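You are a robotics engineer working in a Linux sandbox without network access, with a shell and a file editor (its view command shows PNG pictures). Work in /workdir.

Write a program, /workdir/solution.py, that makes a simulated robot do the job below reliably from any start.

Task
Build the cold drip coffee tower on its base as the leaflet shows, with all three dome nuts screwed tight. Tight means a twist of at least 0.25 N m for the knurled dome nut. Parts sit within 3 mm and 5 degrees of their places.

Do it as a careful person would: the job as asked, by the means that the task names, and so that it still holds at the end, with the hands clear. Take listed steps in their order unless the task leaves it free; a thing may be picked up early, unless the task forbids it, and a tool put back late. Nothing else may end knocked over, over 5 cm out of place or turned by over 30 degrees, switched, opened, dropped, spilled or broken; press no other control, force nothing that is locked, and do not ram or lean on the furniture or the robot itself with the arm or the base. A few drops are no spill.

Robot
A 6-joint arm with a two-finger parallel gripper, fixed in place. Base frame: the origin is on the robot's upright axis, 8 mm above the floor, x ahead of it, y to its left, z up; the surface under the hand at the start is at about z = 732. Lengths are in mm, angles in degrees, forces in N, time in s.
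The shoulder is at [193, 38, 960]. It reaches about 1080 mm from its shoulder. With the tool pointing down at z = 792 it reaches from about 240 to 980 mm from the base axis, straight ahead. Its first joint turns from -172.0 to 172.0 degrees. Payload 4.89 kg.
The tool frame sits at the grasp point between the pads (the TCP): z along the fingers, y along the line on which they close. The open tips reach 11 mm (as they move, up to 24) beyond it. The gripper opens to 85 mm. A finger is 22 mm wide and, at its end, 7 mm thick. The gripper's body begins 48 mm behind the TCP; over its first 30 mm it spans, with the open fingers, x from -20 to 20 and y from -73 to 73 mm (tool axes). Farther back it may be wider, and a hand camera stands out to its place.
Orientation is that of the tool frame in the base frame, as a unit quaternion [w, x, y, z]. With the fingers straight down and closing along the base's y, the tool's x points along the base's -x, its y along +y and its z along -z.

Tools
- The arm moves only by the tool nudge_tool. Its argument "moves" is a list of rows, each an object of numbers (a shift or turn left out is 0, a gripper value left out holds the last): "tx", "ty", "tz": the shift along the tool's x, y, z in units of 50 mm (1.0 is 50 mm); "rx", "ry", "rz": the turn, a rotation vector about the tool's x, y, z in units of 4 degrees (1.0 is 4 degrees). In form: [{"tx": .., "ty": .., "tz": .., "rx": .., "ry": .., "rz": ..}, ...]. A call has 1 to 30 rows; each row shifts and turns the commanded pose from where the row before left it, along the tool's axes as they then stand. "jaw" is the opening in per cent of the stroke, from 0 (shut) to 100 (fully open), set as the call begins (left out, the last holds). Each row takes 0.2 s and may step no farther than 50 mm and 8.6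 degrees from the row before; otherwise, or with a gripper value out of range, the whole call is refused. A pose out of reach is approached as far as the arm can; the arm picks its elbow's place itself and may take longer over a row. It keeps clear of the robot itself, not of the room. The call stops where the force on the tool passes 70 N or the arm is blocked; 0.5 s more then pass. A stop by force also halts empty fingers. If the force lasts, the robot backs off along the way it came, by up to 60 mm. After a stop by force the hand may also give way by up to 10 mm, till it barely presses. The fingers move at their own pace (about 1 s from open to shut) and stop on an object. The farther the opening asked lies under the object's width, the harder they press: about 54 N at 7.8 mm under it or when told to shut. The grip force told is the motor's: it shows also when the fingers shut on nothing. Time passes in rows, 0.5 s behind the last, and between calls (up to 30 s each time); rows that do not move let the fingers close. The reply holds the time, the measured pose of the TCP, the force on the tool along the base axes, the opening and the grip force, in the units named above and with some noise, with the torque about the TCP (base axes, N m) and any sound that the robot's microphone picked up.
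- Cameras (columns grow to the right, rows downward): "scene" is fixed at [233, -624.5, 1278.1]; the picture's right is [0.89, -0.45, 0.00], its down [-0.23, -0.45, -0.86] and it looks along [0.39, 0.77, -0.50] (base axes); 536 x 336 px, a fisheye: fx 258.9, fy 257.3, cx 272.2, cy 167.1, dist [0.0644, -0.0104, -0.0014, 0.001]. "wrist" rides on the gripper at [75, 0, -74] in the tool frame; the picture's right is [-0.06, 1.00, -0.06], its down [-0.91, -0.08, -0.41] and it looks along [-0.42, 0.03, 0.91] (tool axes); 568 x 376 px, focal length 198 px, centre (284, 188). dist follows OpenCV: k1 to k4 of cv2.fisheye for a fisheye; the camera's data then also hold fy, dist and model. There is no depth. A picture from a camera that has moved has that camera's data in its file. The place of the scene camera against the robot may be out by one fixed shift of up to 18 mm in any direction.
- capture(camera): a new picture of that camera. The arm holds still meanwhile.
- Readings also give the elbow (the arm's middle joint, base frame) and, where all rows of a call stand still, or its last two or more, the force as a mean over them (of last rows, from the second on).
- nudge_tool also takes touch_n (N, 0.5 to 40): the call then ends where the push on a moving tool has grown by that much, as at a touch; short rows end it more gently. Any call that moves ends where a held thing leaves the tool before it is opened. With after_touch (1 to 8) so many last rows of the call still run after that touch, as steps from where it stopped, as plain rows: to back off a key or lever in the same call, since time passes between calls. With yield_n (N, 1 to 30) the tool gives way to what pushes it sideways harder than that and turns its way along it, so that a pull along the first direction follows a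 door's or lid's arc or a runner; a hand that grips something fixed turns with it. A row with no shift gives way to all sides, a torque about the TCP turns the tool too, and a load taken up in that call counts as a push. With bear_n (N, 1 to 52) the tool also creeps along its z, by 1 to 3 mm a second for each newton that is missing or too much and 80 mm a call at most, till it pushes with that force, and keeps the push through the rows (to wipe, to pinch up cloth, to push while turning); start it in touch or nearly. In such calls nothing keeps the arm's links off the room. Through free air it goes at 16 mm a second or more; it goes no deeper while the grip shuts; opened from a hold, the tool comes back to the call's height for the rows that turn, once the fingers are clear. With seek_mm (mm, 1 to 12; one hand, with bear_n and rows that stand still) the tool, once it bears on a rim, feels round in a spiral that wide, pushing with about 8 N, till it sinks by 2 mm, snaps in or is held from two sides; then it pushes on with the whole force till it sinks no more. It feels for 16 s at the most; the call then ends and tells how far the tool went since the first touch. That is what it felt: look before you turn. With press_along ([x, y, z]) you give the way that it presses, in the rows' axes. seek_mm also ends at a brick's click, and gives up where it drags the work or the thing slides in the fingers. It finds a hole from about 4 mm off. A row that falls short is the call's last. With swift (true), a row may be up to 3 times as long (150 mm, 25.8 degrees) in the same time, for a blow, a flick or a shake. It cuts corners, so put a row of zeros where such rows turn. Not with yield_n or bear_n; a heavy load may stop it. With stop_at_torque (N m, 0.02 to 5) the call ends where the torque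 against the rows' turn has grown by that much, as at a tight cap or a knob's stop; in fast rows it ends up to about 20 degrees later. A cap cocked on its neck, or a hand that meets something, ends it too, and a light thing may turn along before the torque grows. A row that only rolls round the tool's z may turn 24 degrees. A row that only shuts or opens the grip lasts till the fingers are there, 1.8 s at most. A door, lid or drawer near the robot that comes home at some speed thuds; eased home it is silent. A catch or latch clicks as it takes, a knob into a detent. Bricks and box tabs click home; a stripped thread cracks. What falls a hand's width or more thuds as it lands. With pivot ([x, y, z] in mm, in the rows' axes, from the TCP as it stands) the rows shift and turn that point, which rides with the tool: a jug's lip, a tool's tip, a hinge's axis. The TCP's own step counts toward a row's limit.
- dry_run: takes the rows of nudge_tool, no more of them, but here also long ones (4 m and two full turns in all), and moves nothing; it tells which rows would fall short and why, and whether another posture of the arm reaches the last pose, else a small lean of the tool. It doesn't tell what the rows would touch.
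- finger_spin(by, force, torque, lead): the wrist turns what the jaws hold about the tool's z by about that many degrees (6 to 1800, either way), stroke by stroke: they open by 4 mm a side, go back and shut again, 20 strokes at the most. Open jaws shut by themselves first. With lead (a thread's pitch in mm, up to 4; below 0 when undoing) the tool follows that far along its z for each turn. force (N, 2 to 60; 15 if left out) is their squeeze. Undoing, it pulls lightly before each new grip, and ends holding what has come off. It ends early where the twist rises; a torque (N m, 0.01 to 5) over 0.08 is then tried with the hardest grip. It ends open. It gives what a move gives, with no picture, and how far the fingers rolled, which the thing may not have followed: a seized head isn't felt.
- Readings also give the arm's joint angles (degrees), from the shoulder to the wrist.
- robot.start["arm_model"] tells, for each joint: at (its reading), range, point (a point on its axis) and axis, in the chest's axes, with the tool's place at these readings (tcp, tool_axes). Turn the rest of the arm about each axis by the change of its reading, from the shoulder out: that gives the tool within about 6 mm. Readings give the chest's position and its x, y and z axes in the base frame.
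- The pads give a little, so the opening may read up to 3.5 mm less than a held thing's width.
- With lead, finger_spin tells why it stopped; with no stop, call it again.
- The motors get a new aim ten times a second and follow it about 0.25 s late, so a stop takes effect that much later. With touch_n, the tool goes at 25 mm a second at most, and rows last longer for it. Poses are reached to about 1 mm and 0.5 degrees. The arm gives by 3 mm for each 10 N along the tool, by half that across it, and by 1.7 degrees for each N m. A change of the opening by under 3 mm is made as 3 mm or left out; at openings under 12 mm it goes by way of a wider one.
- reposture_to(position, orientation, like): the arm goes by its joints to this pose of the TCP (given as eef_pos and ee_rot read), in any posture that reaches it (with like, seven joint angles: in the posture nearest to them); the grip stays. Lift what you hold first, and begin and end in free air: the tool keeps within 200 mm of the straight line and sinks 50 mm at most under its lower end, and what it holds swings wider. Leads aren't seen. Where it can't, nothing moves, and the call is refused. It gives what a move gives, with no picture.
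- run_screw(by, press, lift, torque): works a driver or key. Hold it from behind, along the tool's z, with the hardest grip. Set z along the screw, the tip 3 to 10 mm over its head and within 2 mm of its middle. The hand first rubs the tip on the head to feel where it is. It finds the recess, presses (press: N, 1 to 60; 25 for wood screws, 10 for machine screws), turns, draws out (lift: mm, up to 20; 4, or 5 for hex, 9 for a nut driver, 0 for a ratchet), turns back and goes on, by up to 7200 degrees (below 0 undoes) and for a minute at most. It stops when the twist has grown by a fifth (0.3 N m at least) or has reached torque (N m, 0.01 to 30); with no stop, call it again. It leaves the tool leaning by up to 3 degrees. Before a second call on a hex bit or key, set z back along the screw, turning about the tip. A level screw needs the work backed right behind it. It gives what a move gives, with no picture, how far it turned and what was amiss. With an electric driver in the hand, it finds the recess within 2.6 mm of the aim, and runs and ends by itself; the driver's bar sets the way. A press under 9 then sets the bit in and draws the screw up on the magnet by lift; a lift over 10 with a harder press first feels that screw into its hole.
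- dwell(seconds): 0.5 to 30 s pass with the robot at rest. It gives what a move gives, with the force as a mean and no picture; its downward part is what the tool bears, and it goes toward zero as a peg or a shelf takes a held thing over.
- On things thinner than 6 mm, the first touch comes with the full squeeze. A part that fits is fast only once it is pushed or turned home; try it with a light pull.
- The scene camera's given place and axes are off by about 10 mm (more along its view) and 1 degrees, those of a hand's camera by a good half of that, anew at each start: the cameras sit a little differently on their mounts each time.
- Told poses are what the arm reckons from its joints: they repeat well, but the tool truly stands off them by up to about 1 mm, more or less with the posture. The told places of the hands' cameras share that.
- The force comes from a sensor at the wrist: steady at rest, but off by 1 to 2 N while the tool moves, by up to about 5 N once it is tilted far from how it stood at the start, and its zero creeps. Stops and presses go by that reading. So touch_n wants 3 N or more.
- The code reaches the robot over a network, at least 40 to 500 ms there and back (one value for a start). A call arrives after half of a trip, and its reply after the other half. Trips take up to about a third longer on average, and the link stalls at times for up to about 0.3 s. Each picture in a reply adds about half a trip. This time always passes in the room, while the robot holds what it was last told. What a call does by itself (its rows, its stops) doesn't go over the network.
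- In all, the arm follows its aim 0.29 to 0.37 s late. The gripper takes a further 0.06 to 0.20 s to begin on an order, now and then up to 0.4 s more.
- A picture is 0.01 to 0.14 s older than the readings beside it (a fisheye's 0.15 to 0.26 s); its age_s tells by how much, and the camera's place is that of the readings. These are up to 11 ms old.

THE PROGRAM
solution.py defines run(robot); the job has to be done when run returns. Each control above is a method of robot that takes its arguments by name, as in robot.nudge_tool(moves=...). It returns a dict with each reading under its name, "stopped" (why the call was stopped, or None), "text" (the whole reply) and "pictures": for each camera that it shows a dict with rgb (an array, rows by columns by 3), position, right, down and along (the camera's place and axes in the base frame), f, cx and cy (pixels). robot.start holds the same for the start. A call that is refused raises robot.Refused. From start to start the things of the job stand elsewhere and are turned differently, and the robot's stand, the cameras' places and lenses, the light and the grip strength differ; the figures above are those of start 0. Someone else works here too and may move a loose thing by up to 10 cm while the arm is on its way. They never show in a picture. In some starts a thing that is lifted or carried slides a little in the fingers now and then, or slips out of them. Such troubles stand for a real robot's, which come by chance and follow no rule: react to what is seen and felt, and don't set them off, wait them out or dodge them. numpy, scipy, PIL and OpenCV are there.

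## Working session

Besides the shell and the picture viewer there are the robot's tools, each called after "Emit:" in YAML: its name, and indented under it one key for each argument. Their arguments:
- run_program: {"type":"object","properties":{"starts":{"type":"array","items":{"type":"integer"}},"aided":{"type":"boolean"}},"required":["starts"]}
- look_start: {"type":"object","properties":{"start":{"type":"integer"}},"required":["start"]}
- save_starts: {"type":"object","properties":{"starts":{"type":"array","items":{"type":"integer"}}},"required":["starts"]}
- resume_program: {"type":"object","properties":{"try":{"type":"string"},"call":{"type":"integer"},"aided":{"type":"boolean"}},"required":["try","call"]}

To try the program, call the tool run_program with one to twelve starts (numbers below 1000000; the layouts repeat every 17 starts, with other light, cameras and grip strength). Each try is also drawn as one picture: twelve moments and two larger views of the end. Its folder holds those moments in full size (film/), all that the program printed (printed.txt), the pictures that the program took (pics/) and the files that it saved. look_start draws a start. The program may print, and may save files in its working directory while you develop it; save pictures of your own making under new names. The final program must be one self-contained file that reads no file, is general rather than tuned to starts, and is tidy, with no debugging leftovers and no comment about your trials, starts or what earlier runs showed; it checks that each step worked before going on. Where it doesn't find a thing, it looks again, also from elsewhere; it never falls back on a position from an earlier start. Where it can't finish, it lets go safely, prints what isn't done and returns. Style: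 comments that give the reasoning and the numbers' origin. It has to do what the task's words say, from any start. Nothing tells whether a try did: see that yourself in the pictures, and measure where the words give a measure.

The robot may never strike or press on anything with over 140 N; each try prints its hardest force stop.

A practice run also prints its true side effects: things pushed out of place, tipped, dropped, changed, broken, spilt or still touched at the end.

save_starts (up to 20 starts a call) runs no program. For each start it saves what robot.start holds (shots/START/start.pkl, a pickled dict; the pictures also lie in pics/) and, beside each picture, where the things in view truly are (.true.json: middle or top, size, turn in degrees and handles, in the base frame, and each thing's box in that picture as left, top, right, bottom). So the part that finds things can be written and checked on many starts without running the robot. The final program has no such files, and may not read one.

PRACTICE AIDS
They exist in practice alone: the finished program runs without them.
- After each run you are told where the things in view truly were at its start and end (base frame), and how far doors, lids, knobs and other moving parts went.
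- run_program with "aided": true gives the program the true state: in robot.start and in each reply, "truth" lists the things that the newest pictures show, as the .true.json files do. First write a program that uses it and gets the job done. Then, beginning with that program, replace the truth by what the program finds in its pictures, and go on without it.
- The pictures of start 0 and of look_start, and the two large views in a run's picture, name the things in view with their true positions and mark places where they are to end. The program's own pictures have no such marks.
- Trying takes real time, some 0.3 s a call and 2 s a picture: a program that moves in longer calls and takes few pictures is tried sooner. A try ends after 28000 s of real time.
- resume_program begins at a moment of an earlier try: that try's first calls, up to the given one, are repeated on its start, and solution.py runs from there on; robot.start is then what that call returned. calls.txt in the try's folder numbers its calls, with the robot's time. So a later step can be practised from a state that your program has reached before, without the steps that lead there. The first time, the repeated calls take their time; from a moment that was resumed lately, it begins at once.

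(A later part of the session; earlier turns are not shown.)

```bash
cd /workdir && cat > /workdir/lsall.py <<'E'
import json,pickle,numpy as np,sys
for s in range(17):
    d=pickle.load(open(f'shots/{s}/start.pkl','rb'))
    print('==',s,d['eef_pos'],d['ee_rot'],d['joint angles'],'scene',d['pictures']['scene']['position'],d['pictures']['scene']['along'],d['pictures']['wrist']['f'],d['pictures']['wrist']['rgb'].shape)
    t=json.load(open(f'shots/{s}/pics/000_scene.true.json'))['things']
    for o in sorted(t,key=lambda o:o['name']):
        c=o.get('centre',o.get('top'))
        print('   %-20s'%o['name'],c,o['size'],o['yaw'],o['tilt'],o['foot_top_z'],'r=%d'%np.hypot(c[0],c[1]),{k:v for k,v in o.items() if k not in('name','centre','size','yaw','tilt','foot_top_z','box')} or '')
E
python3 lsall.py
```

```text
== 0 [304.5, -367.3, 1003.0] [0.0, 0.0, 1.0, 0.0] [-74.0, -6.3, 0.0, 116.8, 110.5, 90.0, -74.0] scene [ 233.  -624.5 1278.1] [ 0.3914  0.7694 -0.5047] 198.5 (376, 568, 3)
   ceramic filter       [631.0, -227.0, 768.0] [36.0, 36.0, 73.0] -36.0 0 [732.0, 805.0] r=670 
   coffee cylinder      [784.0, -268.0, 760.0] [52.0, 52.0, 55.0] -12.0 0 [732.0, 787.0] r=828 
   drip flask           [621.0, -158.0, 764.0] [55.0, 55.0, 65.0] 141.0 0 [732.0, 797.0] r=640 
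   drip spreader        [530.0, -141.0, 741.0] [46.0, 47.0, 18.0] 33.0 0 [732.0, 750.0] r=548 
   filter plate         [425.0, -429.0, 740.0] [77.0, 77.0, 16.0] -145.0 0 [732.0, 748.0] r=603 
   filter press         [374.0, -326.0, 751.0] [45.0, 45.0, 38.0] -131.0 0 [732.0, 770.0] r=496 
   knurled dome nut     [694.0, 47.0, 743.0] [24.0, 25.0, 22.0] -98.0 0 [732.0, 754.0] r=695 
   knurled dome nut     [835.0, 226.0, 743.0] [24.0, 25.0, 22.0] 14.0 0 [732.0, 754.0] r=865 
   knurled dome nut     [658.0, 5.0, 743.0] [24.0, 25.0, 22.0] -172.0 0 [732.0, 754.0] r=658 
   tower lid            [777.0, -15.0, 746.0] [59.0, 59.0, 28.0] 120.0 0 [732.0, 760.0] r=777 
   tower pillar         [762.0, 86.0, 761.0] [20.0, 20.0, 59.0] 111.0 0 [732.0, 791.0] r=766 
   tower pillar         [1049.0, 0.0, 761.0] [20.0, 20.0, 59.0] -123.0 0 [732.0, 791.0] r=1049 
   tower pillar         [683.0, -266.0, 761.0] [20.0, 20.0, 59.0] 42.0 0 [732.0, 791.0] r=732 
   tower shelf          [1107.0, 71.0, 738.0] [137.0, 121.0, 12.0] 38.0 0 [732.0, 744.0] r=1109 
   tower shelf          [909.0, 152.0, 738.0] [137.0, 121.0, 12.0] -104.0 0 [732.0, 744.0] r=921 
   water vessel         [740.0, -191.0, 769.0] [57.0, 57.0, 74.0] 141.0 0 [732.0, 806.0] r=764 
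== 1 [588.8, -236.9, 1053.6] [0.0, 0.0, 1.0, -0.001] [-37.5, 10.9, 0.0, 91.2, 102.2, 90.0, -37.5] scene [  77.5  504.8 1446. ] [ 0.8308  0.1454 -0.5372] 201.6 (376, 568, 3)
   ceramic filter       [550.0, -234.0, 777.0] [35.0, 35.0, 72.0] 8.0 0 [742.0, 813.0] r=597 
   coffee cylinder      [652.0, -120.0, 769.0] [51.0, 51.0, 54.0] -114.0 0 [742.0, 796.0] r=662 
   drip flask           [735.0, -324.0, 773.0] [54.0, 54.0, 64.0] 99.0 0 [742.0, 805.0] r=803 
   drip spreader        [754.0, 52.0, 750.0] [45.0, 45.0, 17.0] 68.0 0 [742.0, 759.0] r=755 
   filter cup           [575.0, -388.0, 765.0] [52.0, 52.0, 47.0] -134.0 0 [742.0, 788.0] r=693 
   knurled dome nut     [587.0, -53.0, 752.0] [23.0, 24.0, 22.0] -12.0 0 [742.0, 763.0] r=589 
   knurled dome nut     [513.0, -127.0, 752.0] [23.0, 24.0, 22.0] -69.0 0 [742.0, 763.0] r=528 
   knurled dome nut     [739.0, 158.0, 752.0] [23.0, 24.0, 22.0] -9.0 0 [742.0, 763.0] r=755 
   tasting glass        [659.0, -403.0, 778.0] [60.0, 60.0, 73.0] -133.0 0 [742.0, 815.0] r=772 
   tower lid            [509.0, -184.0, 755.0] [58.0, 58.0, 27.0] 158.0 0 [742.0, 769.0] r=541 
   tower pillar         [830.0, 252.0, 771.0] [20.0, 20.0, 58.0] 177.0 0 [742.0, 800.0] r=867 
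   tower pillar         [705.0, 41.0, 771.0] [20.0, 20.0, 58.0] 158.0 0 [742.0, 800.0] r=706 
   tower pillar         [796.0, -256.0, 771.0] [20.0, 20.0, 58.0] 174.0 0 [742.0, 800.0] r=836 
   tower shelf          [1001.0, 81.0, 747.0] [134.0, 118.0, 12.0] 101.0 0 [742.0, 753.0] r=1004 
   tower shelf          [866.0, 122.0, 747.0] [134.0, 118.0, 12.0] -134.0 0 [742.0, 753.0] r=874 
   water vessel         [602.0, -199.0, 778.0] [56.0, 56.0, 73.0] -107.0 0 [742.0, 814.0] r=634 
== 2 [565.7, 80.7, 1058.0] [0.0, 0.0, 1.0, 0.0] [-6.1, 1.6, 0.0, 100.9, 102.5, 90.1, -6.0] scene [ 418.3 -472.4 1306.9] [0.5515 0.8336 0.0308] 206.0 (376, 568, 3)
   ceramic filter       [676.0, -41.0, 780.0] [37.0, 37.0, 76.0] -31.0 0 [742.0, 818.0] r=677 
   coffee cylinder      [676.0, -285.0, 770.0] [55.0, 55.0, 58.0] 157.0 0 [742.0, 799.0] r=733 
   drip flask           [763.0, -20.0, 776.0] [58.0, 58.0, 68.0] 105.0 0 [742.0, 810.0] r=763 
   drip spreader        [978.0, 182.0, 751.0] [48.0, 48.0, 19.0] -156.0 0 [742.0, 760.0] r=994 
   knurled dome nut     [776.0, -304.0, 753.0] [25.0, 26.0, 23.0] -20.0 0 [742.0, 765.0] r=833 
   knurled dome nut     [823.0, 20.0, 753.0] [25.0, 26.0, 23.0] -21.0 0 [742.0, 765.0] r=823 
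   knurled dome nut     [730.0, -84.0, 753.0] [25.0, 26.0, 23.0] -144.0 0 [742.0, 765.0] r=734 
   tower lid            [526.0, -209.0, 756.0] [62.0, 62.0, 29.0] -116.0 0 [742.0, 770.0] r=566 
   tower pillar         [788.0, -218.0, 773.0] [21.0, 21.0, 62.0] -158.0 0 [742.0, 803.0] r=817 
   tower pillar         [764.0, 54.0, 773.0] [21.0, 21.0, 62.0] -117.0 0 [742.0, 803.0] r=765 
   tower pillar         [689.0, 37.0, 773.0] [21.0, 21.0, 62.0] -85.0 0 [742.0, 803.0] r=689 
   tower shelf          [982.0, 7.0, 748.0] [142.0, 126.0, 12.0] -163.0 0 [742.0, 754.0] r=982 
   tower shelf          [852.0, 163.0, 748.0] [142.0, 126.0, 12.0] 129.0 0 [742.0, 754.0] r=867 
   water vessel         [624.0, -154.0, 780.0] [60.0, 60.0, 77.0] -128.0 0 [742.0, 819.0] r=642 
== 3 [271.8, -450.5, 1094.8] [0.0, 0.0, 1.0, 0.0] [-80.4, -1.3, 0.0, 98.3, 97.0, 90.0, -80.4] scene [ 392.4 -490.3 1429.2] [-0.2285  0.2907 -0.9291] 233.7 (376, 568, 3)
   ceramic filter       [873.0, -213.0, 774.0] [35.0, 35.0, 73.0] 96.0 0 [737.0, 810.0] r=898 
   coffee cylinder      [598.0, -480.0, 765.0] [52.0, 52.0, 55.0] 16.0 0 [737.0, 792.0] r=766 
   drip flask           [697.0, -463.0, 770.0] [55.0, 55.0, 65.0] -168.0 0 [737.0, 802.0] r=836 
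   drip spreader        [726.0, -124.0, 746.0] [45.0, 46.0, 18.0] -60.0 0 [737.0, 755.0] r=736 
   filter cup           [384.0, -447.0, 762.0] [54.0, 54.0, 49.0] -157.0 0 [737.0, 786.0] r=589 
   filter press         [231.0, -414.0, 757.0] [45.0, 45.0, 39.0] 169.0 0 [737.0, 776.0] r=474 
   knurled dome nut     [940.0, -305.0, 748.0] [23.0, 25.0, 22.0] -135.0 0 [737.0, 759.0] r=988 
   knurled dome nut     [601.0, -158.0, 748.0] [23.0, 25.0, 22.0] 129.0 0 [737.0, 759.0] r=621 
   knurled dome nut     [524.0, -270.0, 748.0] [23.0, 25.0, 22.0] 14.0 0 [737.0, 759.0] r=589 
   tower lid            [468.0, -307.0, 751.0] [59.0, 59.0, 28.0] 122.0 0 [737.0, 765.0] r=559 
   tower pillar         [670.0, -346.0, 767.0] [20.0, 20.0, 59.0] -120.0 0 [737.0, 796.0] r=754 
   tower pillar         [638.0, -264.0, 767.0] [20.0, 20.0, 59.0] -86.0 0 [737.0, 796.0] r=690 
   tower pillar         [583.0, -327.0, 767.0] [20.0, 20.0, 59.0] -172.0 0 [737.0, 796.0] r=668 
   tower shelf          [1015.0, -157.0, 743.0] [136.0, 120.0, 12.0] 35.0 0 [737.0, 749.0] r=1027 
   tower shelf          [891.0, -72.0, 743.0] [136.0, 120.0, 12.0] -165.0 0 [737.0, 749.0] r=893 
   water vessel         [545.0, -430.0, 774.0] [57.0, 57.0, 74.0] -154.0 0 [737.0, 811.0] r=694 
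== 4 [567.0, -4.5, 1027.9] [0.0, 0.0, 1.0, 0.0] [-15.8, 1.9, 0.0, 105.1, 107.0, 90.0, -15.9] scene [ 396.8 -483.7 1428.3] [-0.0983  0.494  -0.8639] 234.5 (376, 568, 3)
   ceramic filter       [815.0, 148.0, 771.0] [37.0, 37.0, 75.0] 116.0 0 [733.0, 808.0] r=828 
   coffee cylinder      [906.0, -193.0, 761.0] [54.0, 54.0, 57.0] -160.0 0 [733.0, 790.0] r=926 
   drip flask           [838.0, -167.0, 767.0] [57.0, 57.0, 67.0] -100.0 0 [733.0, 800.0] r=854 
   drip spreader        [768.0, -224.0, 742.0] [47.0, 48.0, 18.0] 49.0 0 [733.0, 751.0] r=800 
   filter cup           [621.0, -323.0, 760.0] [59.0, 59.0, 53.0] -174.0 0 [733.0, 786.0] r=699 
   filter lid           [517.0, -185.0, 748.0] [62.0, 62.0, 30.0] -81.0 0 [733.0, 763.0] r=549 
   knurled dome nut     [752.0, 155.0, 744.0] [24.0, 25.0, 23.0] -108.0 0 [733.0, 756.0] r=767 
   knurled dome nut     [817.0, 82.0, 744.0] [24.0, 25.0, 23.0] 78.0 0 [733.0, 756.0] r=821 
   knurled dome nut     [588.0, -67.0, 744.0] [24.0, 25.0, 23.0] 7.0 0 [733.0, 756.0] r=591 
   tower lid            [637.0, -191.0, 747.0] [61.0, 61.0, 28.0] -79.0 0 [733.0, 761.0] r=665 
   tower pillar         [788.0, -50.0, 764.0] [21.0, 21.0, 61.0] -140.0 0 [733.0, 794.0] r=789 
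   tower pillar         [672.0, -96.0, 764.0] [21.0, 21.0, 61.0] -173.0 0 [733.0, 794.0] r=678 
   tower pillar         [624.0, -49.0, 764.0] [21.0, 21.0, 61.0] 121.0 0 [733.0, 794.0] r=625 
   tower shelf          [1014.0, 215.0, 739.0] [141.0, 124.0, 12.0] -135.0 0 [733.0, 745.0] r=1036 
   tower shelf          [836.0, 292.0, 739.0] [141.0, 124.0, 12.0] -3.0 0 [733.0, 745.0] r=885 
   water vessel         [731.0, 29.0, 771.0] [59.0, 59.0, 76.0] -44.0 0 [733.0, 809.0] r=731 
== 5 [517.6, 214.2, 1025.7] [0.0, 0.0, 1.0, -0.001] [9.7, 1.7, 0.0, 105.6, 107.4, 90.1, 9.7] scene [ 390.5 -470.6 1460.9] [-0.2851  0.8867 -0.3641] 238.6 (376, 568, 3)
   ceramic filter       [685.0, -9.0, 787.0] [37.0, 37.0, 76.0] -172.0 0 [749.0, 825.0] r=685 
   coffee cylinder      [552.0, -96.0, 778.0] [54.0, 54.0, 57.0] 5.0 0 [749.0, 807.0] r=560 
   drip flask           [764.0, -217.0, 783.0] [57.0, 57.0, 68.0] -141.0 0 [749.0, 817.0] r=794 
   drip spreader        [783.0, -321.0, 759.0] [47.0, 48.0, 18.0] 124.0 0 [749.0, 768.0] r=846 
   knurled dome nut     [647.0, 46.0, 761.0] [24.0, 26.0, 23.0] 90.0 0 [749.0, 772.0] r=648 
   knurled dome nut     [732.0, 35.0, 761.0] [24.0, 26.0, 23.0] 11.0 0 [749.0, 772.0] r=732 
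   knurled dome nut     [760.0, 140.0, 761.0] [24.0, 26.0, 23.0] 42.0 0 [749.0, 772.0] r=772 
   tower lid            [668.0, -199.0, 764.0] [62.0, 62.0, 29.0] -161.0 0 [749.0, 778.0] r=697 
   tower pillar         [673.0, -112.0, 780.0] [21.0, 21.0, 62.0] -75.0 0 [749.0, 811.0] r=682 
   tower pillar         [709.0, -153.0, 780.0] [21.0, 21.0, 62.0] 96.0 0 [749.0, 811.0] r=725 
   tower pillar         [709.0, 78.0, 780.0] [21.0, 21.0, 62.0] -46.0 0 [749.0, 811.0] r=713 
   tower shelf          [1045.0, 69.0, 755.0] [142.0, 125.0, 12.0] 64.0 0 [749.0, 762.0] r=1047 
   tower shelf          [909.0, 196.0, 755.0] [142.0, 125.0, 12.0] 43.0 0 [749.0, 762.0] r=929 
   water vessel         [608.0, -6.0, 788.0] [59.0, 59.0, 77.0] -51.0 0 [749.0, 826.0] r=608 
== 6 [523.6, 199.2, 1107.3] [0.0, 0.0, 1.0, 0.0] [7.9, -0.5, 0.0, 95.7, 95.2, 90.0, 7.9] scene [  54.2 -620.1 1454. ] [ 0.1258  0.9029 -0.4111] 202.4 (376, 568, 3)
   ceramic filter       [763.0, -245.0, 781.0] [36.0, 36.0, 74.0] 63.0 0 [744.0, 819.0] r=801 
   coffee cylinder      [795.0, 97.0, 772.0] [53.0, 53.0, 56.0] 19.0 0 [744.0, 800.0] r=800 
   drip flask           [711.0, -184.0, 777.0] [56.0, 56.0, 66.0] -153.0 0 [744.0, 810.0] r=734 
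   drip spreader        [874.0, -196.0, 753.0] [46.0, 47.0, 18.0] 63.0 0 [744.0, 762.0] r=895 
   knurled dome nut     [693.0, 15.0, 755.0] [24.0, 25.0, 23.0] -53.0 0 [744.0, 767.0] r=693 
   knurled dome nut     [751.0, -119.0, 755.0] [24.0, 25.0, 23.0] 10.0 0 [744.0, 767.0] r=760 
   knurled dome nut     [847.0, 51.0, 755.0] [24.0, 25.0, 23.0] 46.0 0 [744.0, 767.0] r=848 
   tower lid            [613.0, -128.0, 758.0] [60.0, 60.0, 28.0] -4.0 0 [744.0, 772.0] r=626 
   tower pillar         [859.0, 287.0, 774.0] [20.0, 20.0, 60.0] -98.0 0 [744.0, 804.0] r=905 
   tower pillar         [680.0, -66.0, 774.0] [20.0, 20.0, 60.0] 84.0 0 [744.0, 804.0] r=683 
   tower pillar         [762.0, 149.0, 774.0] [20.0, 20.0, 60.0] -39.0 0 [744.0, 804.0] r=776 
   tower shelf          [1065.0, 126.0, 750.0] [139.0, 123.0, 12.0] -158.0 0 [744.0, 756.0] r=1072 
   tower shelf          [893.0, 177.0, 750.0] [139.0, 123.0, 12.0] -123.0 0 [744.0, 756.0] r=910 
   water vessel         [939.0, -374.0, 782.0] [58.0, 58.0, 75.0] -21.0 0 [744.0, 820.0] r=1010 
== 7 [368.0, -308.1, 1003.5] [0.0, 0.0, 1.0, 0.0] [-62.9, -7.1, 0.0, 117.5, 110.3, 90.0, -62.9] scene [ 396.9 -634.8 1436.2] [-0.093   0.4613 -0.8823] 234.7 (376, 568, 3)
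   ceramic filter       [516.0, -113.0, 779.0] [33.0, 33.0, 69.0] -73.0 0 [745.0, 814.0] r=528 
   coffee cylinder      [661.0, -242.0, 771.0] [49.0, 49.0, 52.0] 118.0 0 [745.0, 797.0] r=703 
   drip flask           [778.0, -195.0, 776.0] [52.0, 52.0, 61.0] 127.0 0 [745.0, 806.0] r=802 
   drip spreader        [553.0, -152.0, 753.0] [43.0, 44.0, 17.0] -23.0 0 [745.0, 762.0] r=573 
   filter lid           [463.0, -255.0, 759.0] [60.0, 60.0, 29.0] -106.0 0 [745.0, 774.0] r=528 
   filter press         [389.0, -419.0, 765.0] [48.0, 48.0, 41.0] -103.0 0 [745.0, 786.0] r=571 
   knurled dome nut     [682.0, 154.0, 755.0] [22.0, 23.0, 21.0] 70.0 0 [745.0, 766.0] r=699 
   knurled dome nut     [848.0, 111.0, 755.0] [22.0, 23.0, 21.0] 161.0 0 [745.0, 766.0] r=855 
   knurled dome nut     [633.0, -79.0, 755.0] [22.0, 23.0, 21.0] 28.0 0 [745.0, 766.0] r=637 
   tower lid            [695.0, -131.0, 758.0] [56.0, 56.0, 26.0] -73.0 0 [745.0, 771.0] r=707 
   tower pillar         [768.0, 72.0, 773.0] [19.0, 19.0, 56.0] 104.0 0 [745.0, 801.0] r=771 
   tower pillar         [578.0, -28.0, 773.0] [19.0, 19.0, 56.0] -1.0 0 [745.0, 801.0] r=578 
   tower pillar         [753.0, 156.0, 773.0] [19.0, 19.0, 56.0] -82.0 0 [745.0, 801.0] r=768 
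   tower shelf          [986.0, 175.0, 750.0] [128.0, 113.0, 11.0] 72.0 0 [745.0, 756.0] r=1001 
   tower shelf          [830.0, 245.0, 750.0] [128.0, 113.0, 11.0] 163.0 0 [745.0, 756.0] r=865 
   water vessel         [632.0, 32.0, 780.0] [54.0, 54.0, 70.0] -122.0 0 [745.0, 815.0] r=632 
== 8 [569.7, -209.0, 1068.9] [0.0, -0.001, 1.0, -0.001] [-36.4, 6.6, 0.0, 93.9, 100.6, 90.1, -36.4] scene [ 424.4 -505.3 1442.8] [ 0.7372 -0.1579 -0.657 ] 220.1 (376, 568, 3)
   black grading screen [855.0, -226.0, 754.0] [92.0, 92.0, 27.0] -127.0 0 [740.0, 767.0] r=884 
   ceramic filter       [402.0, -380.0, 779.0] [37.0, 37.0, 77.0] -150.0 0 [740.0, 817.0] r=553 
   coffee cylinder      [303.0, -497.0, 770.0] [55.0, 55.0, 58.0] -178.0 0 [740.0, 799.0] r=582 
   drip flask           [528.0, -751.0, 775.0] [58.0, 58.0, 69.0] -147.0 0 [740.0, 809.0] r=918 
   drip spreader        [386.0, -633.0, 750.0] [48.0, 49.0, 19.0] -149.0 0 [740.0, 759.0] r=741 
   knurled dome nut     [495.0, -285.0, 752.0] [25.0, 26.0, 23.0] 56.0 0 [740.0, 764.0] r=571 
   knurled dome nut     [501.0, -404.0, 752.0] [25.0, 26.0, 23.0] -65.0 0 [740.0, 764.0] r=643 
   knurled dome nut     [434.0, -417.0, 752.0] [25.0, 26.0, 23.0] -144.0 0 [740.0, 764.0] r=601 
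   thumb nut            [807.0, -145.0, 748.0] [27.0, 27.0, 16.0] -106.0 0 [740.0, 756.0] r=819 
   tower lid            [308.0, -618.0, 755.0] [62.0, 62.0, 29.0] -65.0 0 [740.0, 770.0] r=690 
   tower pillar         [853.0, -313.0, 772.0] [21.0, 21.0, 62.0] -25.0 0 [741.0, 803.0] r=908 
   tower pillar         [463.0, -574.0, 772.0] [21.0, 21.0, 62.0] 41.0 0 [741.0, 803.0] r=737 
   tower pillar         [339.0, -422.0, 772.0] [21.0, 21.0, 62.0] -68.0 0 [741.0, 803.0] r=541 
   tower shelf          [774.0, -431.0, 747.0] [144.0, 127.0, 12.0] 115.0 0 [740.0, 753.0] r=885 
   tower shelf          [669.0, -309.0, 747.0] [144.0, 127.0, 12.0] -127.0 0 [741.0, 753.0] r=736 
   water vessel         [506.0, -654.0, 779.0] [60.0, 60.0, 78.0] 136.0 0 [741.0, 818.0] r=826 
== 9 [430.5, -211.5, 1030.9] [-0.001, -0.001, 1.0, -0.001] [-48.0, -9.8, 0.0, 115.5, 105.7, 90.1, -48.0] scene [ 418.8  499.8 1442. ] [ 0.5674 -0.0077 -0.8234] 239.3 (376, 568, 3)
   ceramic filter       [550.0, -215.0, 783.0] [39.0, 39.0, 79.0] -105.0 0 [744.0, 823.0] r=590 
   coffee cylinder      [559.0, -52.0, 774.0] [57.0, 57.0, 60.0] 67.0 0 [744.0, 804.0] r=561 
   drip flask           [675.0, -129.0, 779.0] [60.0, 60.0, 71.0] 66.0 0 [744.0, 814.0] r=687 
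   drip spreader        [498.0, -144.0, 753.0] [50.0, 50.0, 19.0] -56.0 0 [744.0, 763.0] r=518 
   filter cup           [469.0, -345.0, 767.0] [52.0, 52.0, 47.0] -108.0 0 [744.0, 791.0] r=582 
   filter lid           [366.0, -288.0, 757.0] [55.0, 55.0, 27.0] -86.0 0 [744.0, 770.0] r=465 
   knurled dome nut     [558.0, 29.0, 756.0] [26.0, 27.0, 24.0] -124.0 0 [744.0, 768.0] r=558 
   knurled dome nut     [605.0, -14.0, 756.0] [26.0, 27.0, 24.0] -8.0 0 [744.0, 768.0] r=605 
   knurled dome nut     [607.0, -139.0, 756.0] [26.0, 27.0, 24.0] 49.0 0 [744.0, 768.0] r=622 
   tower lid            [498.0, 4.0, 759.0] [64.0, 64.0, 30.0] -14.0 0 [744.0, 774.0] r=498 
   tower pillar         [468.0, -86.0, 776.0] [22.0, 22.0, 64.0] 128.0 0 [744.0, 808.0] r=475 
   tower pillar         [669.0, 142.0, 776.0] [22.0, 22.0, 64.0] -94.0 0 [744.0, 808.0] r=683 
   tower pillar         [769.0, 110.0, 776.0] [22.0, 22.0, 64.0] -42.0 0 [744.0, 808.0] r=776 
   tower shelf          [953.0, 75.0, 750.0] [148.0, 131.0, 13.0] 30.0 0 [744.0, 756.0] r=955 
   tower shelf          [795.0, 240.0, 750.0] [148.0, 131.0, 13.0] -15.0 0 [744.0, 756.0] r=830 
   water vessel         [687.0, -229.0, 784.0] [62.0, 62.0, 81.0] -144.0 0 [744.0, 824.0] r=724 
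== 10 [431.8, 296.3, 1065.8] [-0.001, 0.0, 1.0, 0.0] [22.2, -3.8, 0.0, 105.0, 101.1, 90.0, 22.1] scene [ 213.1 -476.7 1439.4] [-0.2097  0.703  -0.6796] 219.5 (376, 568, 3)
   ceramic filter       [796.0, -155.0, 775.0] [34.0, 34.0, 71.0] -160.0 0 [740.0, 811.0] r=810 
   coffee cylinder      [648.0, -200.0, 767.0] [51.0, 51.0, 54.0] 56.0 0 [740.0, 794.0] r=678 
   drip flask           [667.0, -35.0, 772.0] [54.0, 54.0, 63.0] 131.0 0 [740.0, 803.0] r=667 
   drip spreader        [668.0, 150.0, 749.0] [44.0, 45.0, 17.0] -24.0 0 [740.0, 757.0] r=684 
   knurled dome nut     [692.0, -111.0, 751.0] [23.0, 24.0, 21.0] -146.0 0 [740.0, 761.0] r=700 
   knurled dome nut     [724.0, 158.0, 751.0] [23.0, 24.0, 21.0] 114.0 0 [740.0, 761.0] r=741 
   knurled dome nut     [564.0, -161.0, 751.0] [23.0, 24.0, 21.0] 23.0 0 [740.0, 761.0] r=586 
   tower lid            [532.0, -71.0, 753.0] [57.0, 57.0, 27.0] -179.0 0 [740.0, 767.0] r=536 
   tower pillar         [545.0, -6.0, 769.0] [19.0, 19.0, 57.0] -155.0 0 [740.0, 797.0] r=545 
   tower pillar         [524.0, 37.0, 769.0] [19.0, 19.0, 57.0] 62.0 0 [740.0, 797.0] r=525 
   tower pillar         [772.0, 170.0, 769.0] [19.0, 19.0, 57.0] -62.0 0 [740.0, 797.0] r=790 
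   tower shelf          [947.0, 170.0, 746.0] [132.0, 117.0, 11.0] -132.0 0 [740.0, 751.0] r=962 
   tower shelf          [800.0, 307.0, 746.0] [132.0, 117.0, 11.0] -73.0 0 [740.0, 751.0] r=856 
   water vessel         [629.0, 73.0, 776.0] [55.0, 55.0, 72.0] 26.0 0 [740.0, 812.0] r=633 
== 11 [345.2, -309.8, 1012.7] [0.0, 0.0, 1.0, 0.0] [-65.9, -9.8, 0.0, 118.3, 108.4, 90.0, -65.9] scene [ 241.5 -626.3 1455.8] [ 0.6469  0.7155 -0.2639] 232.2 (376, 568, 3)
   ceramic filter       [699.0, -77.0, 778.0] [37.0, 37.0, 76.0] -69.0 0 [741.0, 816.0] r=703 
   coffee cylinder      [881.0, -321.0, 769.0] [54.0, 54.0, 57.0] 131.0 0 [741.0, 798.0] r=937 
   drip flask           [795.0, -220.0, 774.0] [57.0, 57.0, 67.0] 17.0 0 [741.0, 808.0] r=824 
   drip spreader        [648.0, -221.0, 750.0] [47.0, 48.0, 18.0] -119.0 0 [741.0, 759.0] r=684 
   filter cup           [571.0, -405.0, 765.0] [53.0, 53.0, 48.0] -163.0 0 [741.0, 788.0] r=700 
   filter lid           [516.0, -285.0, 754.0] [56.0, 56.0, 27.0] -81.0 0 [741.0, 767.0] r=589 
   filter press         [464.0, -405.0, 760.0] [44.0, 44.0, 38.0] -125.0 0 [741.0, 779.0] r=615 
   knurled dome nut     [680.0, -179.0, 752.0] [24.0, 26.0, 23.0] -143.0 0 [741.0, 764.0] r=703 
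   knurled dome nut     [826.0, -99.0, 752.0] [24.0, 26.0, 23.0] -89.0 0 [741.0, 764.0] r=831 
   tower lid            [830.0, 56.0, 755.0] [61.0, 61.0, 29.0] 177.0 0 [741.0, 769.0] r=831 
   tower pillar         [889.0, 181.0, 771.0] [21.0, 21.0, 61.0] 61.0 0 [741.0, 802.0] r=907 
   tower pillar         [747.0, -121.0, 771.0] [21.0, 21.0, 61.0] 162.0 0 [741.0, 802.0] r=756 
   tower pillar         [906.0, -12.0, 771.0] [21.0, 21.0, 61.0] 37.0 0 [741.0, 802.0] r=906 
   tower shelf          [1077.0, -17.0, 747.0] [141.0, 125.0, 12.0] 70.0 0 [741.0, 753.0] r=1077 
   tower shelf          [959.0, 98.0, 747.0] [141.0, 125.0, 12.0] -121.0 0 [741.0, 753.0] r=963 
   water vessel         [683.0, -333.0, 779.0] [59.0, 59.0, 77.0] -118.0 0 [741.0, 817.0] r=759 
== 12 [523.3, 125.4, 1091.5] [0.0, -0.001, 1.0, 0.0] [-1.1, -3.8, 0.0, 101.2, 97.4, 90.0, -1.1] scene [ 221.  -630.  1432.9] [ 0.0291  0.6044 -0.7962] 226.4 (376, 568, 3)
   ceramic filter       [563.0, -198.0, 773.0] [33.0, 33.0, 68.0] -144.0 0 [738.0, 807.0] r=596 
   coffee cylinder      [767.0, -188.0, 764.0] [49.0, 49.0, 52.0] 43.0 0 [738.0, 790.0] r=789 
   drip flask           [793.0, 2.0, 769.0] [52.0, 52.0, 61.0] -34.0 0 [738.0, 799.0] r=793 
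   drip spreader        [990.0, 183.0, 747.0] [43.0, 43.0, 17.0] -160.0 0 [738.0, 755.0] r=1006 
   knurled dome nut     [802.0, -256.0, 749.0] [22.0, 23.0, 21.0] 80.0 0 [738.0, 759.0] r=841 
   knurled dome nut     [921.0, 24.0, 749.0] [22.0, 23.0, 21.0] -153.0 0 [738.0, 759.0] r=921 
   knurled dome nut     [581.0, -101.0, 749.0] [22.0, 23.0, 21.0] 166.0 0 [738.0, 759.0] r=589 
   tower lid            [677.0, -165.0, 751.0] [56.0, 56.0, 26.0] 84.0 0 [738.0, 764.0] r=696 
   tower pillar         [923.0, 215.0, 766.0] [19.0, 19.0, 56.0] 114.0 0 [738.0, 794.0] r=947 
   tower pillar         [640.0, -114.0, 766.0] [19.0, 19.0, 56.0] -35.0 0 [738.0, 794.0] r=650 
   tower pillar         [743.0, 104.0, 766.0] [19.0, 19.0, 56.0] -160.0 0 [738.0, 794.0] r=750 
   tower shelf          [1069.0, 41.0, 744.0] [128.0, 113.0, 11.0] -114.0 0 [738.0, 750.0] r=1069 
   tower shelf          [862.0, 119.0, 744.0] [128.0, 113.0, 11.0] -120.0 0 [738.0, 750.0] r=870 
   water vessel         [659.0, -38.0, 773.0] [54.0, 54.0, 69.0] -46.0 0 [738.0, 808.0] r=660 
== 13 [560.3, 24.3, 1086.5] [0.0, 0.0, 1.0, 0.0] [-12.7, -0.7, 0.0, 99.0, 98.3, 90.0, -12.8] scene [ 239.8 -488.6 1441.2] [ 0.5999  0.3461 -0.7213] 196.2 (376, 568, 3)
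   ceramic filter       [459.0, -433.0, 779.0] [36.0, 36.0, 74.0] 180.0 0 [742.0, 816.0] r=631 
   coffee cylinder      [613.0, -155.0, 770.0] [53.0, 53.0, 56.0] -36.0 0 [742.0, 798.0] r=632 
   drip flask           [588.0, -459.0, 775.0] [56.0, 56.0, 66.0] -102.0 0 [742.0, 808.0] r=745 
   drip spreader        [367.0, -252.0, 751.0] [46.0, 47.0, 18.0] -107.0 0 [742.0, 760.0] r=445 
   knurled dome nut     [631.0, -87.0, 753.0] [24.0, 25.0, 23.0] 71.0 0 [742.0, 764.0] r=636 
   knurled dome nut     [486.0, -314.0, 753.0] [24.0, 25.0, 23.0] -104.0 0 [742.0, 764.0] r=578 
   knurled dome nut     [554.0, -233.0, 753.0] [24.0, 25.0, 23.0] -10.0 0 [742.0, 764.0] r=601 
   tower lid            [527.0, -356.0, 756.0] [60.0, 60.0, 28.0] 136.0 0 [742.0, 770.0] r=635 
   tower pillar         [601.0, -335.0, 772.0] [20.0, 20.0, 60.0] 3.0 0 [742.0, 802.0] r=688 
   tower pillar         [395.0, -382.0, 772.0] [20.0, 20.0, 60.0] -125.0 0 [742.0, 802.0] r=549 
   tower pillar         [670.0, -110.0, 772.0] [20.0, 20.0, 60.0] 11.0 0 [742.0, 802.0] r=678 
   tower shelf          [868.0, -161.0, 748.0] [138.0, 122.0, 12.0] 13.0 0 [742.0, 754.0] r=882 
   tower shelf          [793.0, -2.0, 748.0] [138.0, 122.0, 12.0] -146.0 0 [742.0, 754.0] r=793 
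   water vessel         [504.0, -505.0, 779.0] [58.0, 58.0, 75.0] 11.0 0 [742.0, 817.0] r=713 
== 14 [367.1, -448.5, 998.7] [0.0, -0.001, 1.0, 0.0] [-69.9, 8.2, 0.0, 102.7, 110.9, 90.0, -70.0] scene [ 421.8 -641.1 1274.8] [ 0.6595  0.271  -0.7011] 193.8 (376, 568, 3)
   ceramic filter       [780.0, -25.0, 772.0] [35.0, 35.0, 72.0] 121.0 0 [735.0, 808.0] r=780 
   coffee cylinder      [530.0, -164.0, 763.0] [52.0, 52.0, 55.0] -74.0 0 [735.0, 790.0] r=554 
   drip flask           [812.0, -382.0, 768.0] [55.0, 55.0, 65.0] -139.0 0 [735.0, 800.0] r=897 
   drip spreader        [722.0, -343.0, 744.0] [45.0, 46.0, 18.0] 55.0 0 [735.0, 753.0] r=799 
   filter plate         [455.0, -464.0, 744.0] [82.0, 82.0, 17.0] -153.0 0 [735.0, 753.0] r=649 
   filter press         [380.0, -407.0, 756.0] [47.0, 47.0, 41.0] -155.0 0 [735.0, 776.0] r=556 
   knurled dome nut     [731.0, -92.0, 746.0] [23.0, 24.0, 22.0] -14.0 0 [735.0, 757.0] r=736 
   knurled dome nut     [803.0, 20.0, 746.0] [23.0, 24.0, 22.0] 170.0 0 [735.0, 757.0] r=803 
   knurled dome nut     [729.0, -272.0, 746.0] [23.0, 24.0, 22.0] 40.0 0 [735.0, 757.0] r=778 
   tower lid            [649.0, -121.0, 749.0] [59.0, 59.0, 27.0] -2.0 0 [735.0, 763.0] r=660 
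   tower pillar         [733.0, -185.0, 765.0] [20.0, 20.0, 59.0] 134.0 0 [735.0, 794.0] r=755 
   tower pillar         [794.0, -271.0, 765.0] [20.0, 20.0, 59.0] 17.0 0 [735.0, 794.0] r=838 
   tower pillar         [793.0, 166.0, 765.0] [20.0, 20.0, 59.0] -138.0 0 [735.0, 794.0] r=810 
   tower shelf          [1105.0, 31.0, 741.0] [135.0, 119.0, 12.0] 161.0 0 [735.0, 747.0] r=1105 
   tower shelf          [940.0, 152.0, 741.0] [135.0, 119.0, 12.0] -136.0 0 [735.0, 747.0] r=952 
   water vessel         [837.0, -313.0, 772.0] [57.0, 57.0, 73.0] -176.0 0 [735.0, 809.0] r=893 
== 15 [332.8, -312.2, 1005.1] [0.0, 0.0, 1.0, -0.001] [-67.7, -10.5, 0.0, 120.0, 109.6, 90.0, -67.7] scene [ 410.3 -469.2 1295.8] [ 0.3107  0.9284 -0.2036] 239.5 (376, 568, 3)
   ceramic filter       [882.0, 40.0, 777.0] [39.0, 39.0, 80.0] 174.0 0 [737.0, 817.0] r=882 
   coffee cylinder      [906.0, -356.0, 767.0] [57.0, 57.0, 61.0] 128.0 0 [737.0, 797.0] r=973 
   drip flask           [707.0, -220.0, 772.0] [61.0, 61.0, 71.0] 138.0 0 [737.0, 808.0] r=740 
   drip spreader        [799.0, -173.0, 746.0] [50.0, 51.0, 19.0] -70.0 0 [737.0, 756.0] r=817 
   filter plate         [461.0, -464.0, 745.0] [81.0, 81.0, 17.0] -87.0 0 [737.0, 754.0] r=654 
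   filter press         [413.0, -337.0, 757.0] [47.0, 47.0, 41.0] -108.0 0 [737.0, 777.0] r=533 
   knurled dome nut     [1062.0, -85.0, 749.0] [26.0, 27.0, 24.0] 134.0 0 [737.0, 761.0] r=1065 
   knurled dome nut     [595.0, -181.0, 749.0] [26.0, 27.0, 24.0] 83.0 0 [737.0, 761.0] r=621 
   knurled dome nut     [784.0, -10.0, 749.0] [26.0, 27.0, 24.0] 20.0 0 [737.0, 761.0] r=784 
   tower lid            [663.0, -142.0, 752.0] [65.0, 65.0, 30.0] 50.0 0 [737.0, 767.0] r=678 
   tower pillar         [804.0, 65.0, 769.0] [22.0, 22.0, 65.0] 68.0 0 [737.0, 801.0] r=806 
   tower pillar         [690.0, -13.0, 769.0] [22.0, 22.0, 65.0] -38.0 0 [737.0, 801.0] r=690 
   tower pillar         [611.0, -88.0, 769.0] [22.0, 22.0, 65.0] -162.0 0 [737.0, 801.0] r=617 
   tower shelf          [1072.0, 72.0, 743.0] [149.0, 132.0, 13.0] -39.0 0 [737.0, 750.0] r=1074 
   tower shelf          [923.0, 172.0, 743.0] [149.0, 132.0, 13.0] -115.0 0 [737.0, 750.0] r=938 
   water vessel         [829.0, -259.0, 777.0] [63.0, 63.0, 81.0] -37.0 0 [737.0, 818.0] r=868 
== 16 [547.3, 119.5, 1000.8] [0.0, 0.0, 1.0, 0.0] [-1.7, 2.4, 0.0, 108.8, 111.2, 90.0, -1.7] scene [ 231.4 -626.9 1435.4] [ 0.343   0.7002 -0.6262] 195.3 (376, 568, 3)
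   ceramic filter       [860.0, 17.0, 770.0] [36.0, 36.0, 75.0] 172.0 0 [733.0, 807.0] r=860 
   coffee cylinder      [797.0, -356.0, 761.0] [53.0, 53.0, 56.0] 33.0 0 [733.0, 789.0] r=872 
   drip flask           [821.0, -52.0, 766.0] [56.0, 56.0, 66.0] -78.0 0 [733.0, 799.0] r=822 
   drip spreader        [955.0, -38.0, 742.0] [46.0, 47.0, 18.0] -179.0 0 [733.0, 751.0] r=955 
   knurled dome nut     [742.0, -177.0, 744.0] [24.0, 25.0, 23.0] 55.0 0 [733.0, 755.0] r=762 
   knurled dome nut     [619.0, -191.0, 744.0] [24.0, 25.0, 23.0] -5.0 0 [733.0, 755.0] r=647 
   knurled dome nut     [775.0, 56.0, 744.0] [24.0, 25.0, 23.0] 73.0 0 [733.0, 755.0] r=777 
   tower lid            [839.0, -273.0, 747.0] [60.0, 60.0, 28.0] -68.0 0 [733.0, 761.0] r=882 
   tower pillar         [691.0, -258.0, 763.0] [20.0, 20.0, 60.0] -169.0 0 [733.0, 793.0] r=737 
   tower pillar         [985.0, 20.0, 763.0] [20.0, 20.0, 60.0] 110.0 0 [733.0, 793.0] r=985 
   tower pillar         [882.0, -366.0, 763.0] [20.0, 20.0, 60.0] 73.0 0 [733.0, 793.0] r=954 
   tower shelf          [1075.0, -68.0, 739.0] [139.0, 123.0, 12.0] 44.0 0 [733.0, 745.0] r=1077 
   tower shelf          [960.0, 112.0, 739.0] [139.0, 123.0, 12.0] -114.0 0 [733.0, 745.0] r=966 
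   water vessel         [679.0, -94.0, 770.0] [58.0, 58.0, 76.0] 63.0 0 [733.0, 808.0] r=685 
```

```bash
cd /workdir && mkdir -p tmp && python3 -c "
import pickle,numpy as np
from PIL import Image
for name in ['scene','wrist']:
  for part,rng in enumerate([range(0,9),range(9,17)]):
    ims=[pickle.load(open(f'shots/{s}/start.pkl','rb'))['pictures'][name]['rgb'] for s in rng]
    h,w=max(i.shape[0] for i in ims),max(i.shape[1] for i in ims)
    M=np.zeros((3*h,3*w,3),np.uint8)
    for k,i in enumerate(ims): M[k//3*h:k//3*h+i.shape[0],k%3*w:k%3*w+i.shape[1]]=i
    Image.fromarray(M).save(f'tmp/m_{name}{part}.png')
"
```

```text
(no output)
```

View /workdir/tmp/m_wrist0.png

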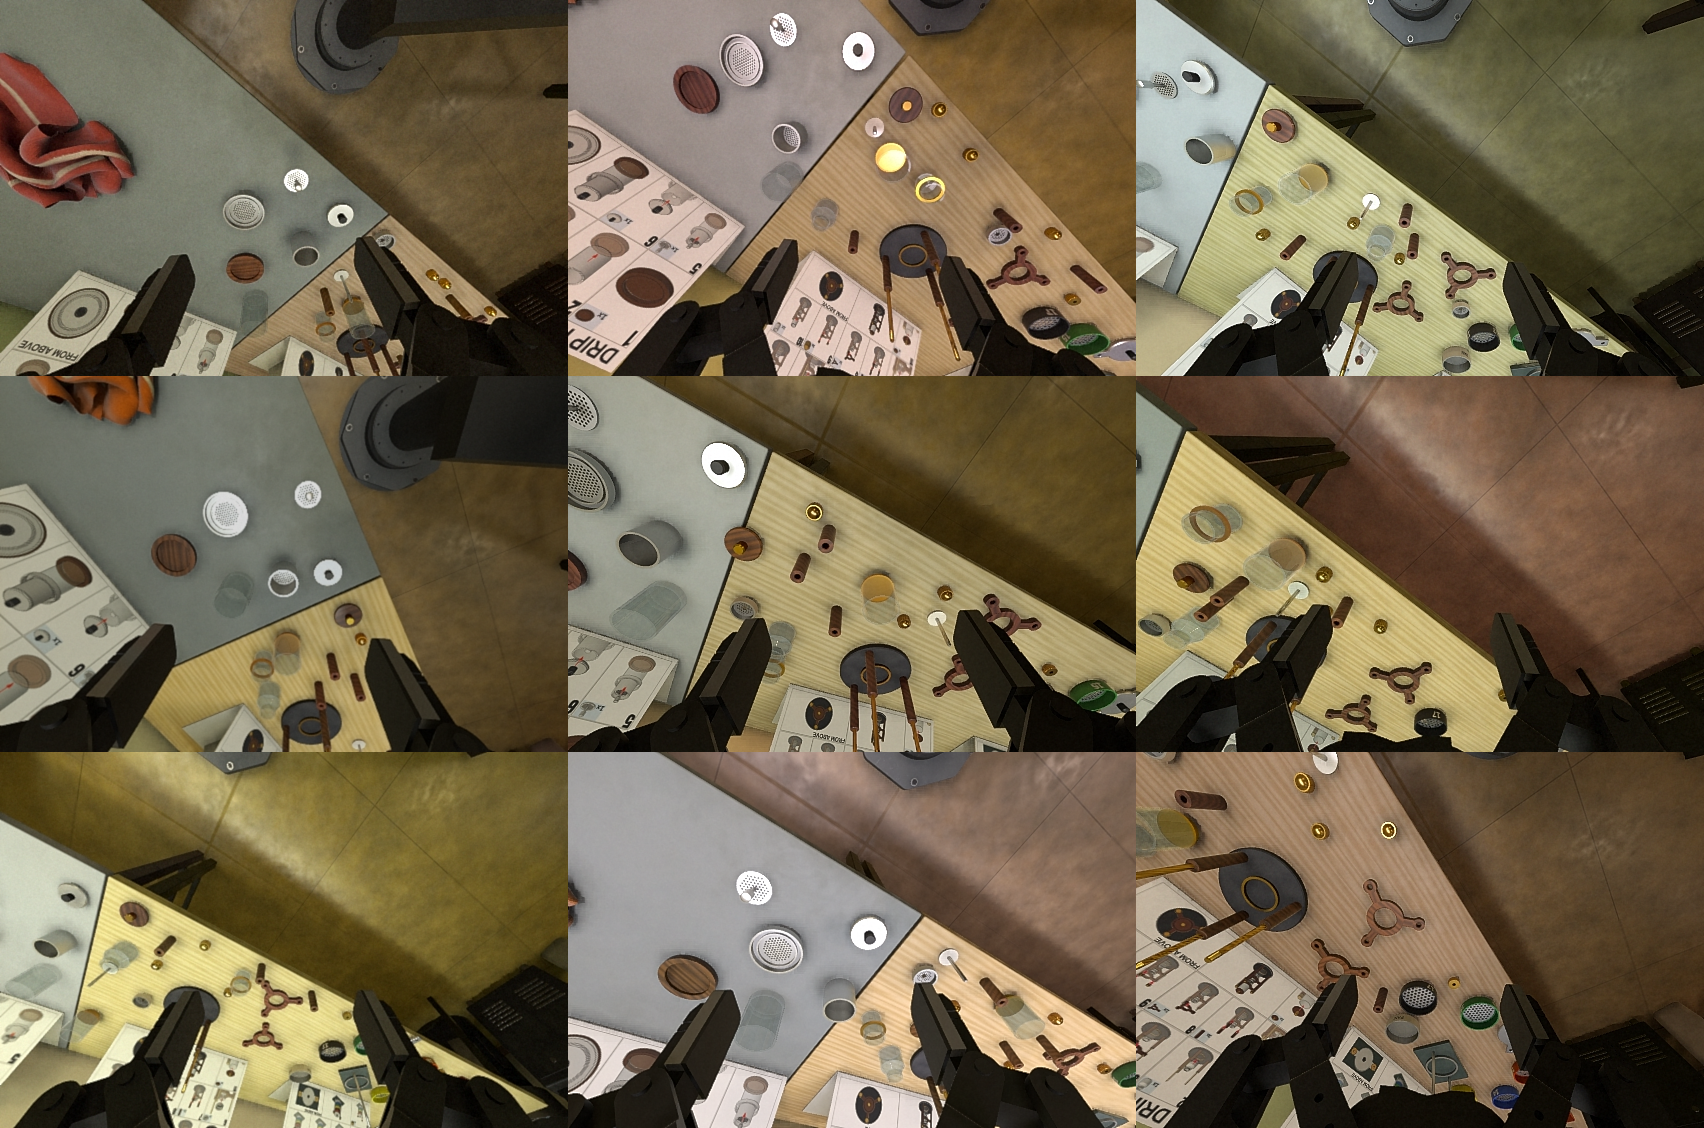

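View /workdir/tmp/m_scene0.png

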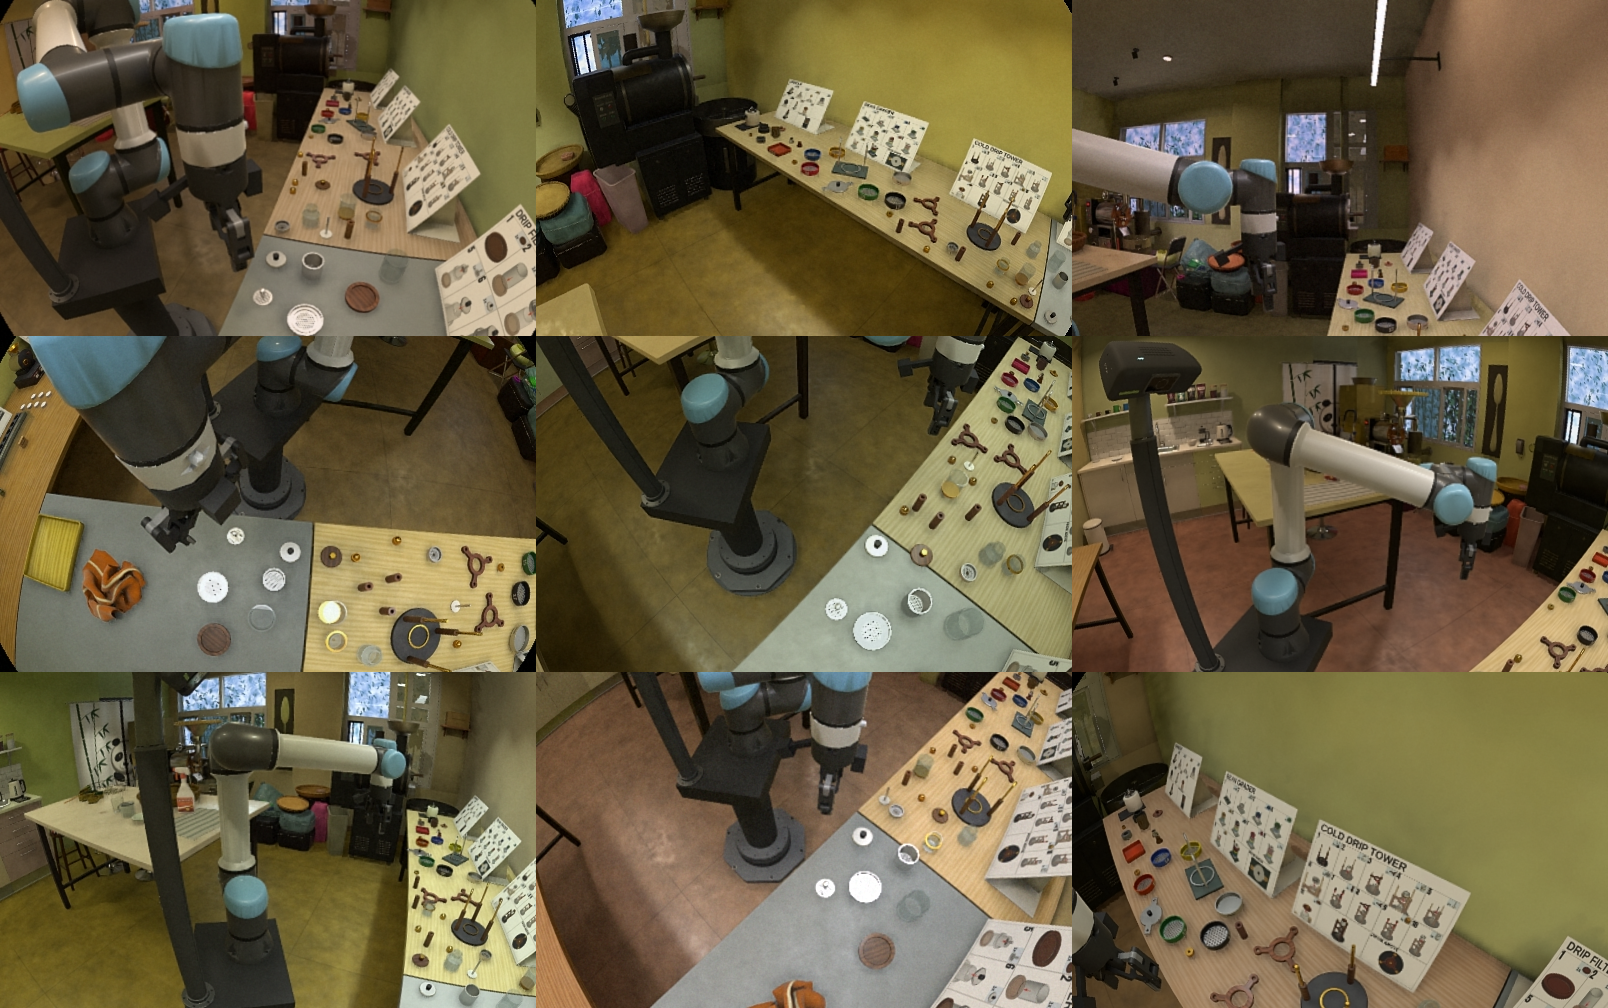

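```bash
cd /workdir && cat > util.py <<'E'
import numpy as np, pickle, json
def ray(p,u,v):
    d=np.array(p['along'])+np.array(p['right'])*(u-p['cx'])/p['f']+np.array(p['down'])*(v-p['cy'])/p['f']
    return np.array(p['position'],float),d/np.linalg.norm(d)
def onz(p,u,v,z):
    o,d=ray(p,u,v); return o+d*(z-o[2])/d[2]
def proj(p,X):
    X=np.asarray(X,float)-np.array(p['position']); z=X@np.array(p['along'])
    return np.stack([p['cx']+p['f']*(X@np.array(p['right']))/z,p['cy']+p['f']*(X@np.array(p['down']))/z],-1)
def tri(obs):
    A=np.zeros((3,3));b=np.zeros(3)
    for p,u,v in obs:
        o,d=ray(p,u,v);M=np.eye(3)-np.outer(d,d);A+=M;b+=M@o
    return np.linalg.solve(A,b)
E
python3 -c "
from util import *
p=pickle.load(open('shots/1/start.pkl','rb'))['pictures']['wrist']
print(onz(p,345,251,750),onz(p,242,251,742),onz(p,365,325,742), onz(p,338,55,742), onz(p,567,270,742),onz(p,180,245,742))
p=pickle.load(open('shots/8/start.pkl','rb'))['pictures']['wrist']
print(onz(p,127,138,750))
"

```

```text
[ 825.5888935  -118.13600096  750.        ] [ 869.52884064 -366.06808049  742.        ] [1089.85235033  -11.21900047  742.        ] [ 442.02520721 -198.57354593  742.        ] [814.88371978 361.64399574 742.        ] [ 873.92289574 -530.0523994   742.        ]
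[ 615.65598056 -529.1494481   750.        ]
```

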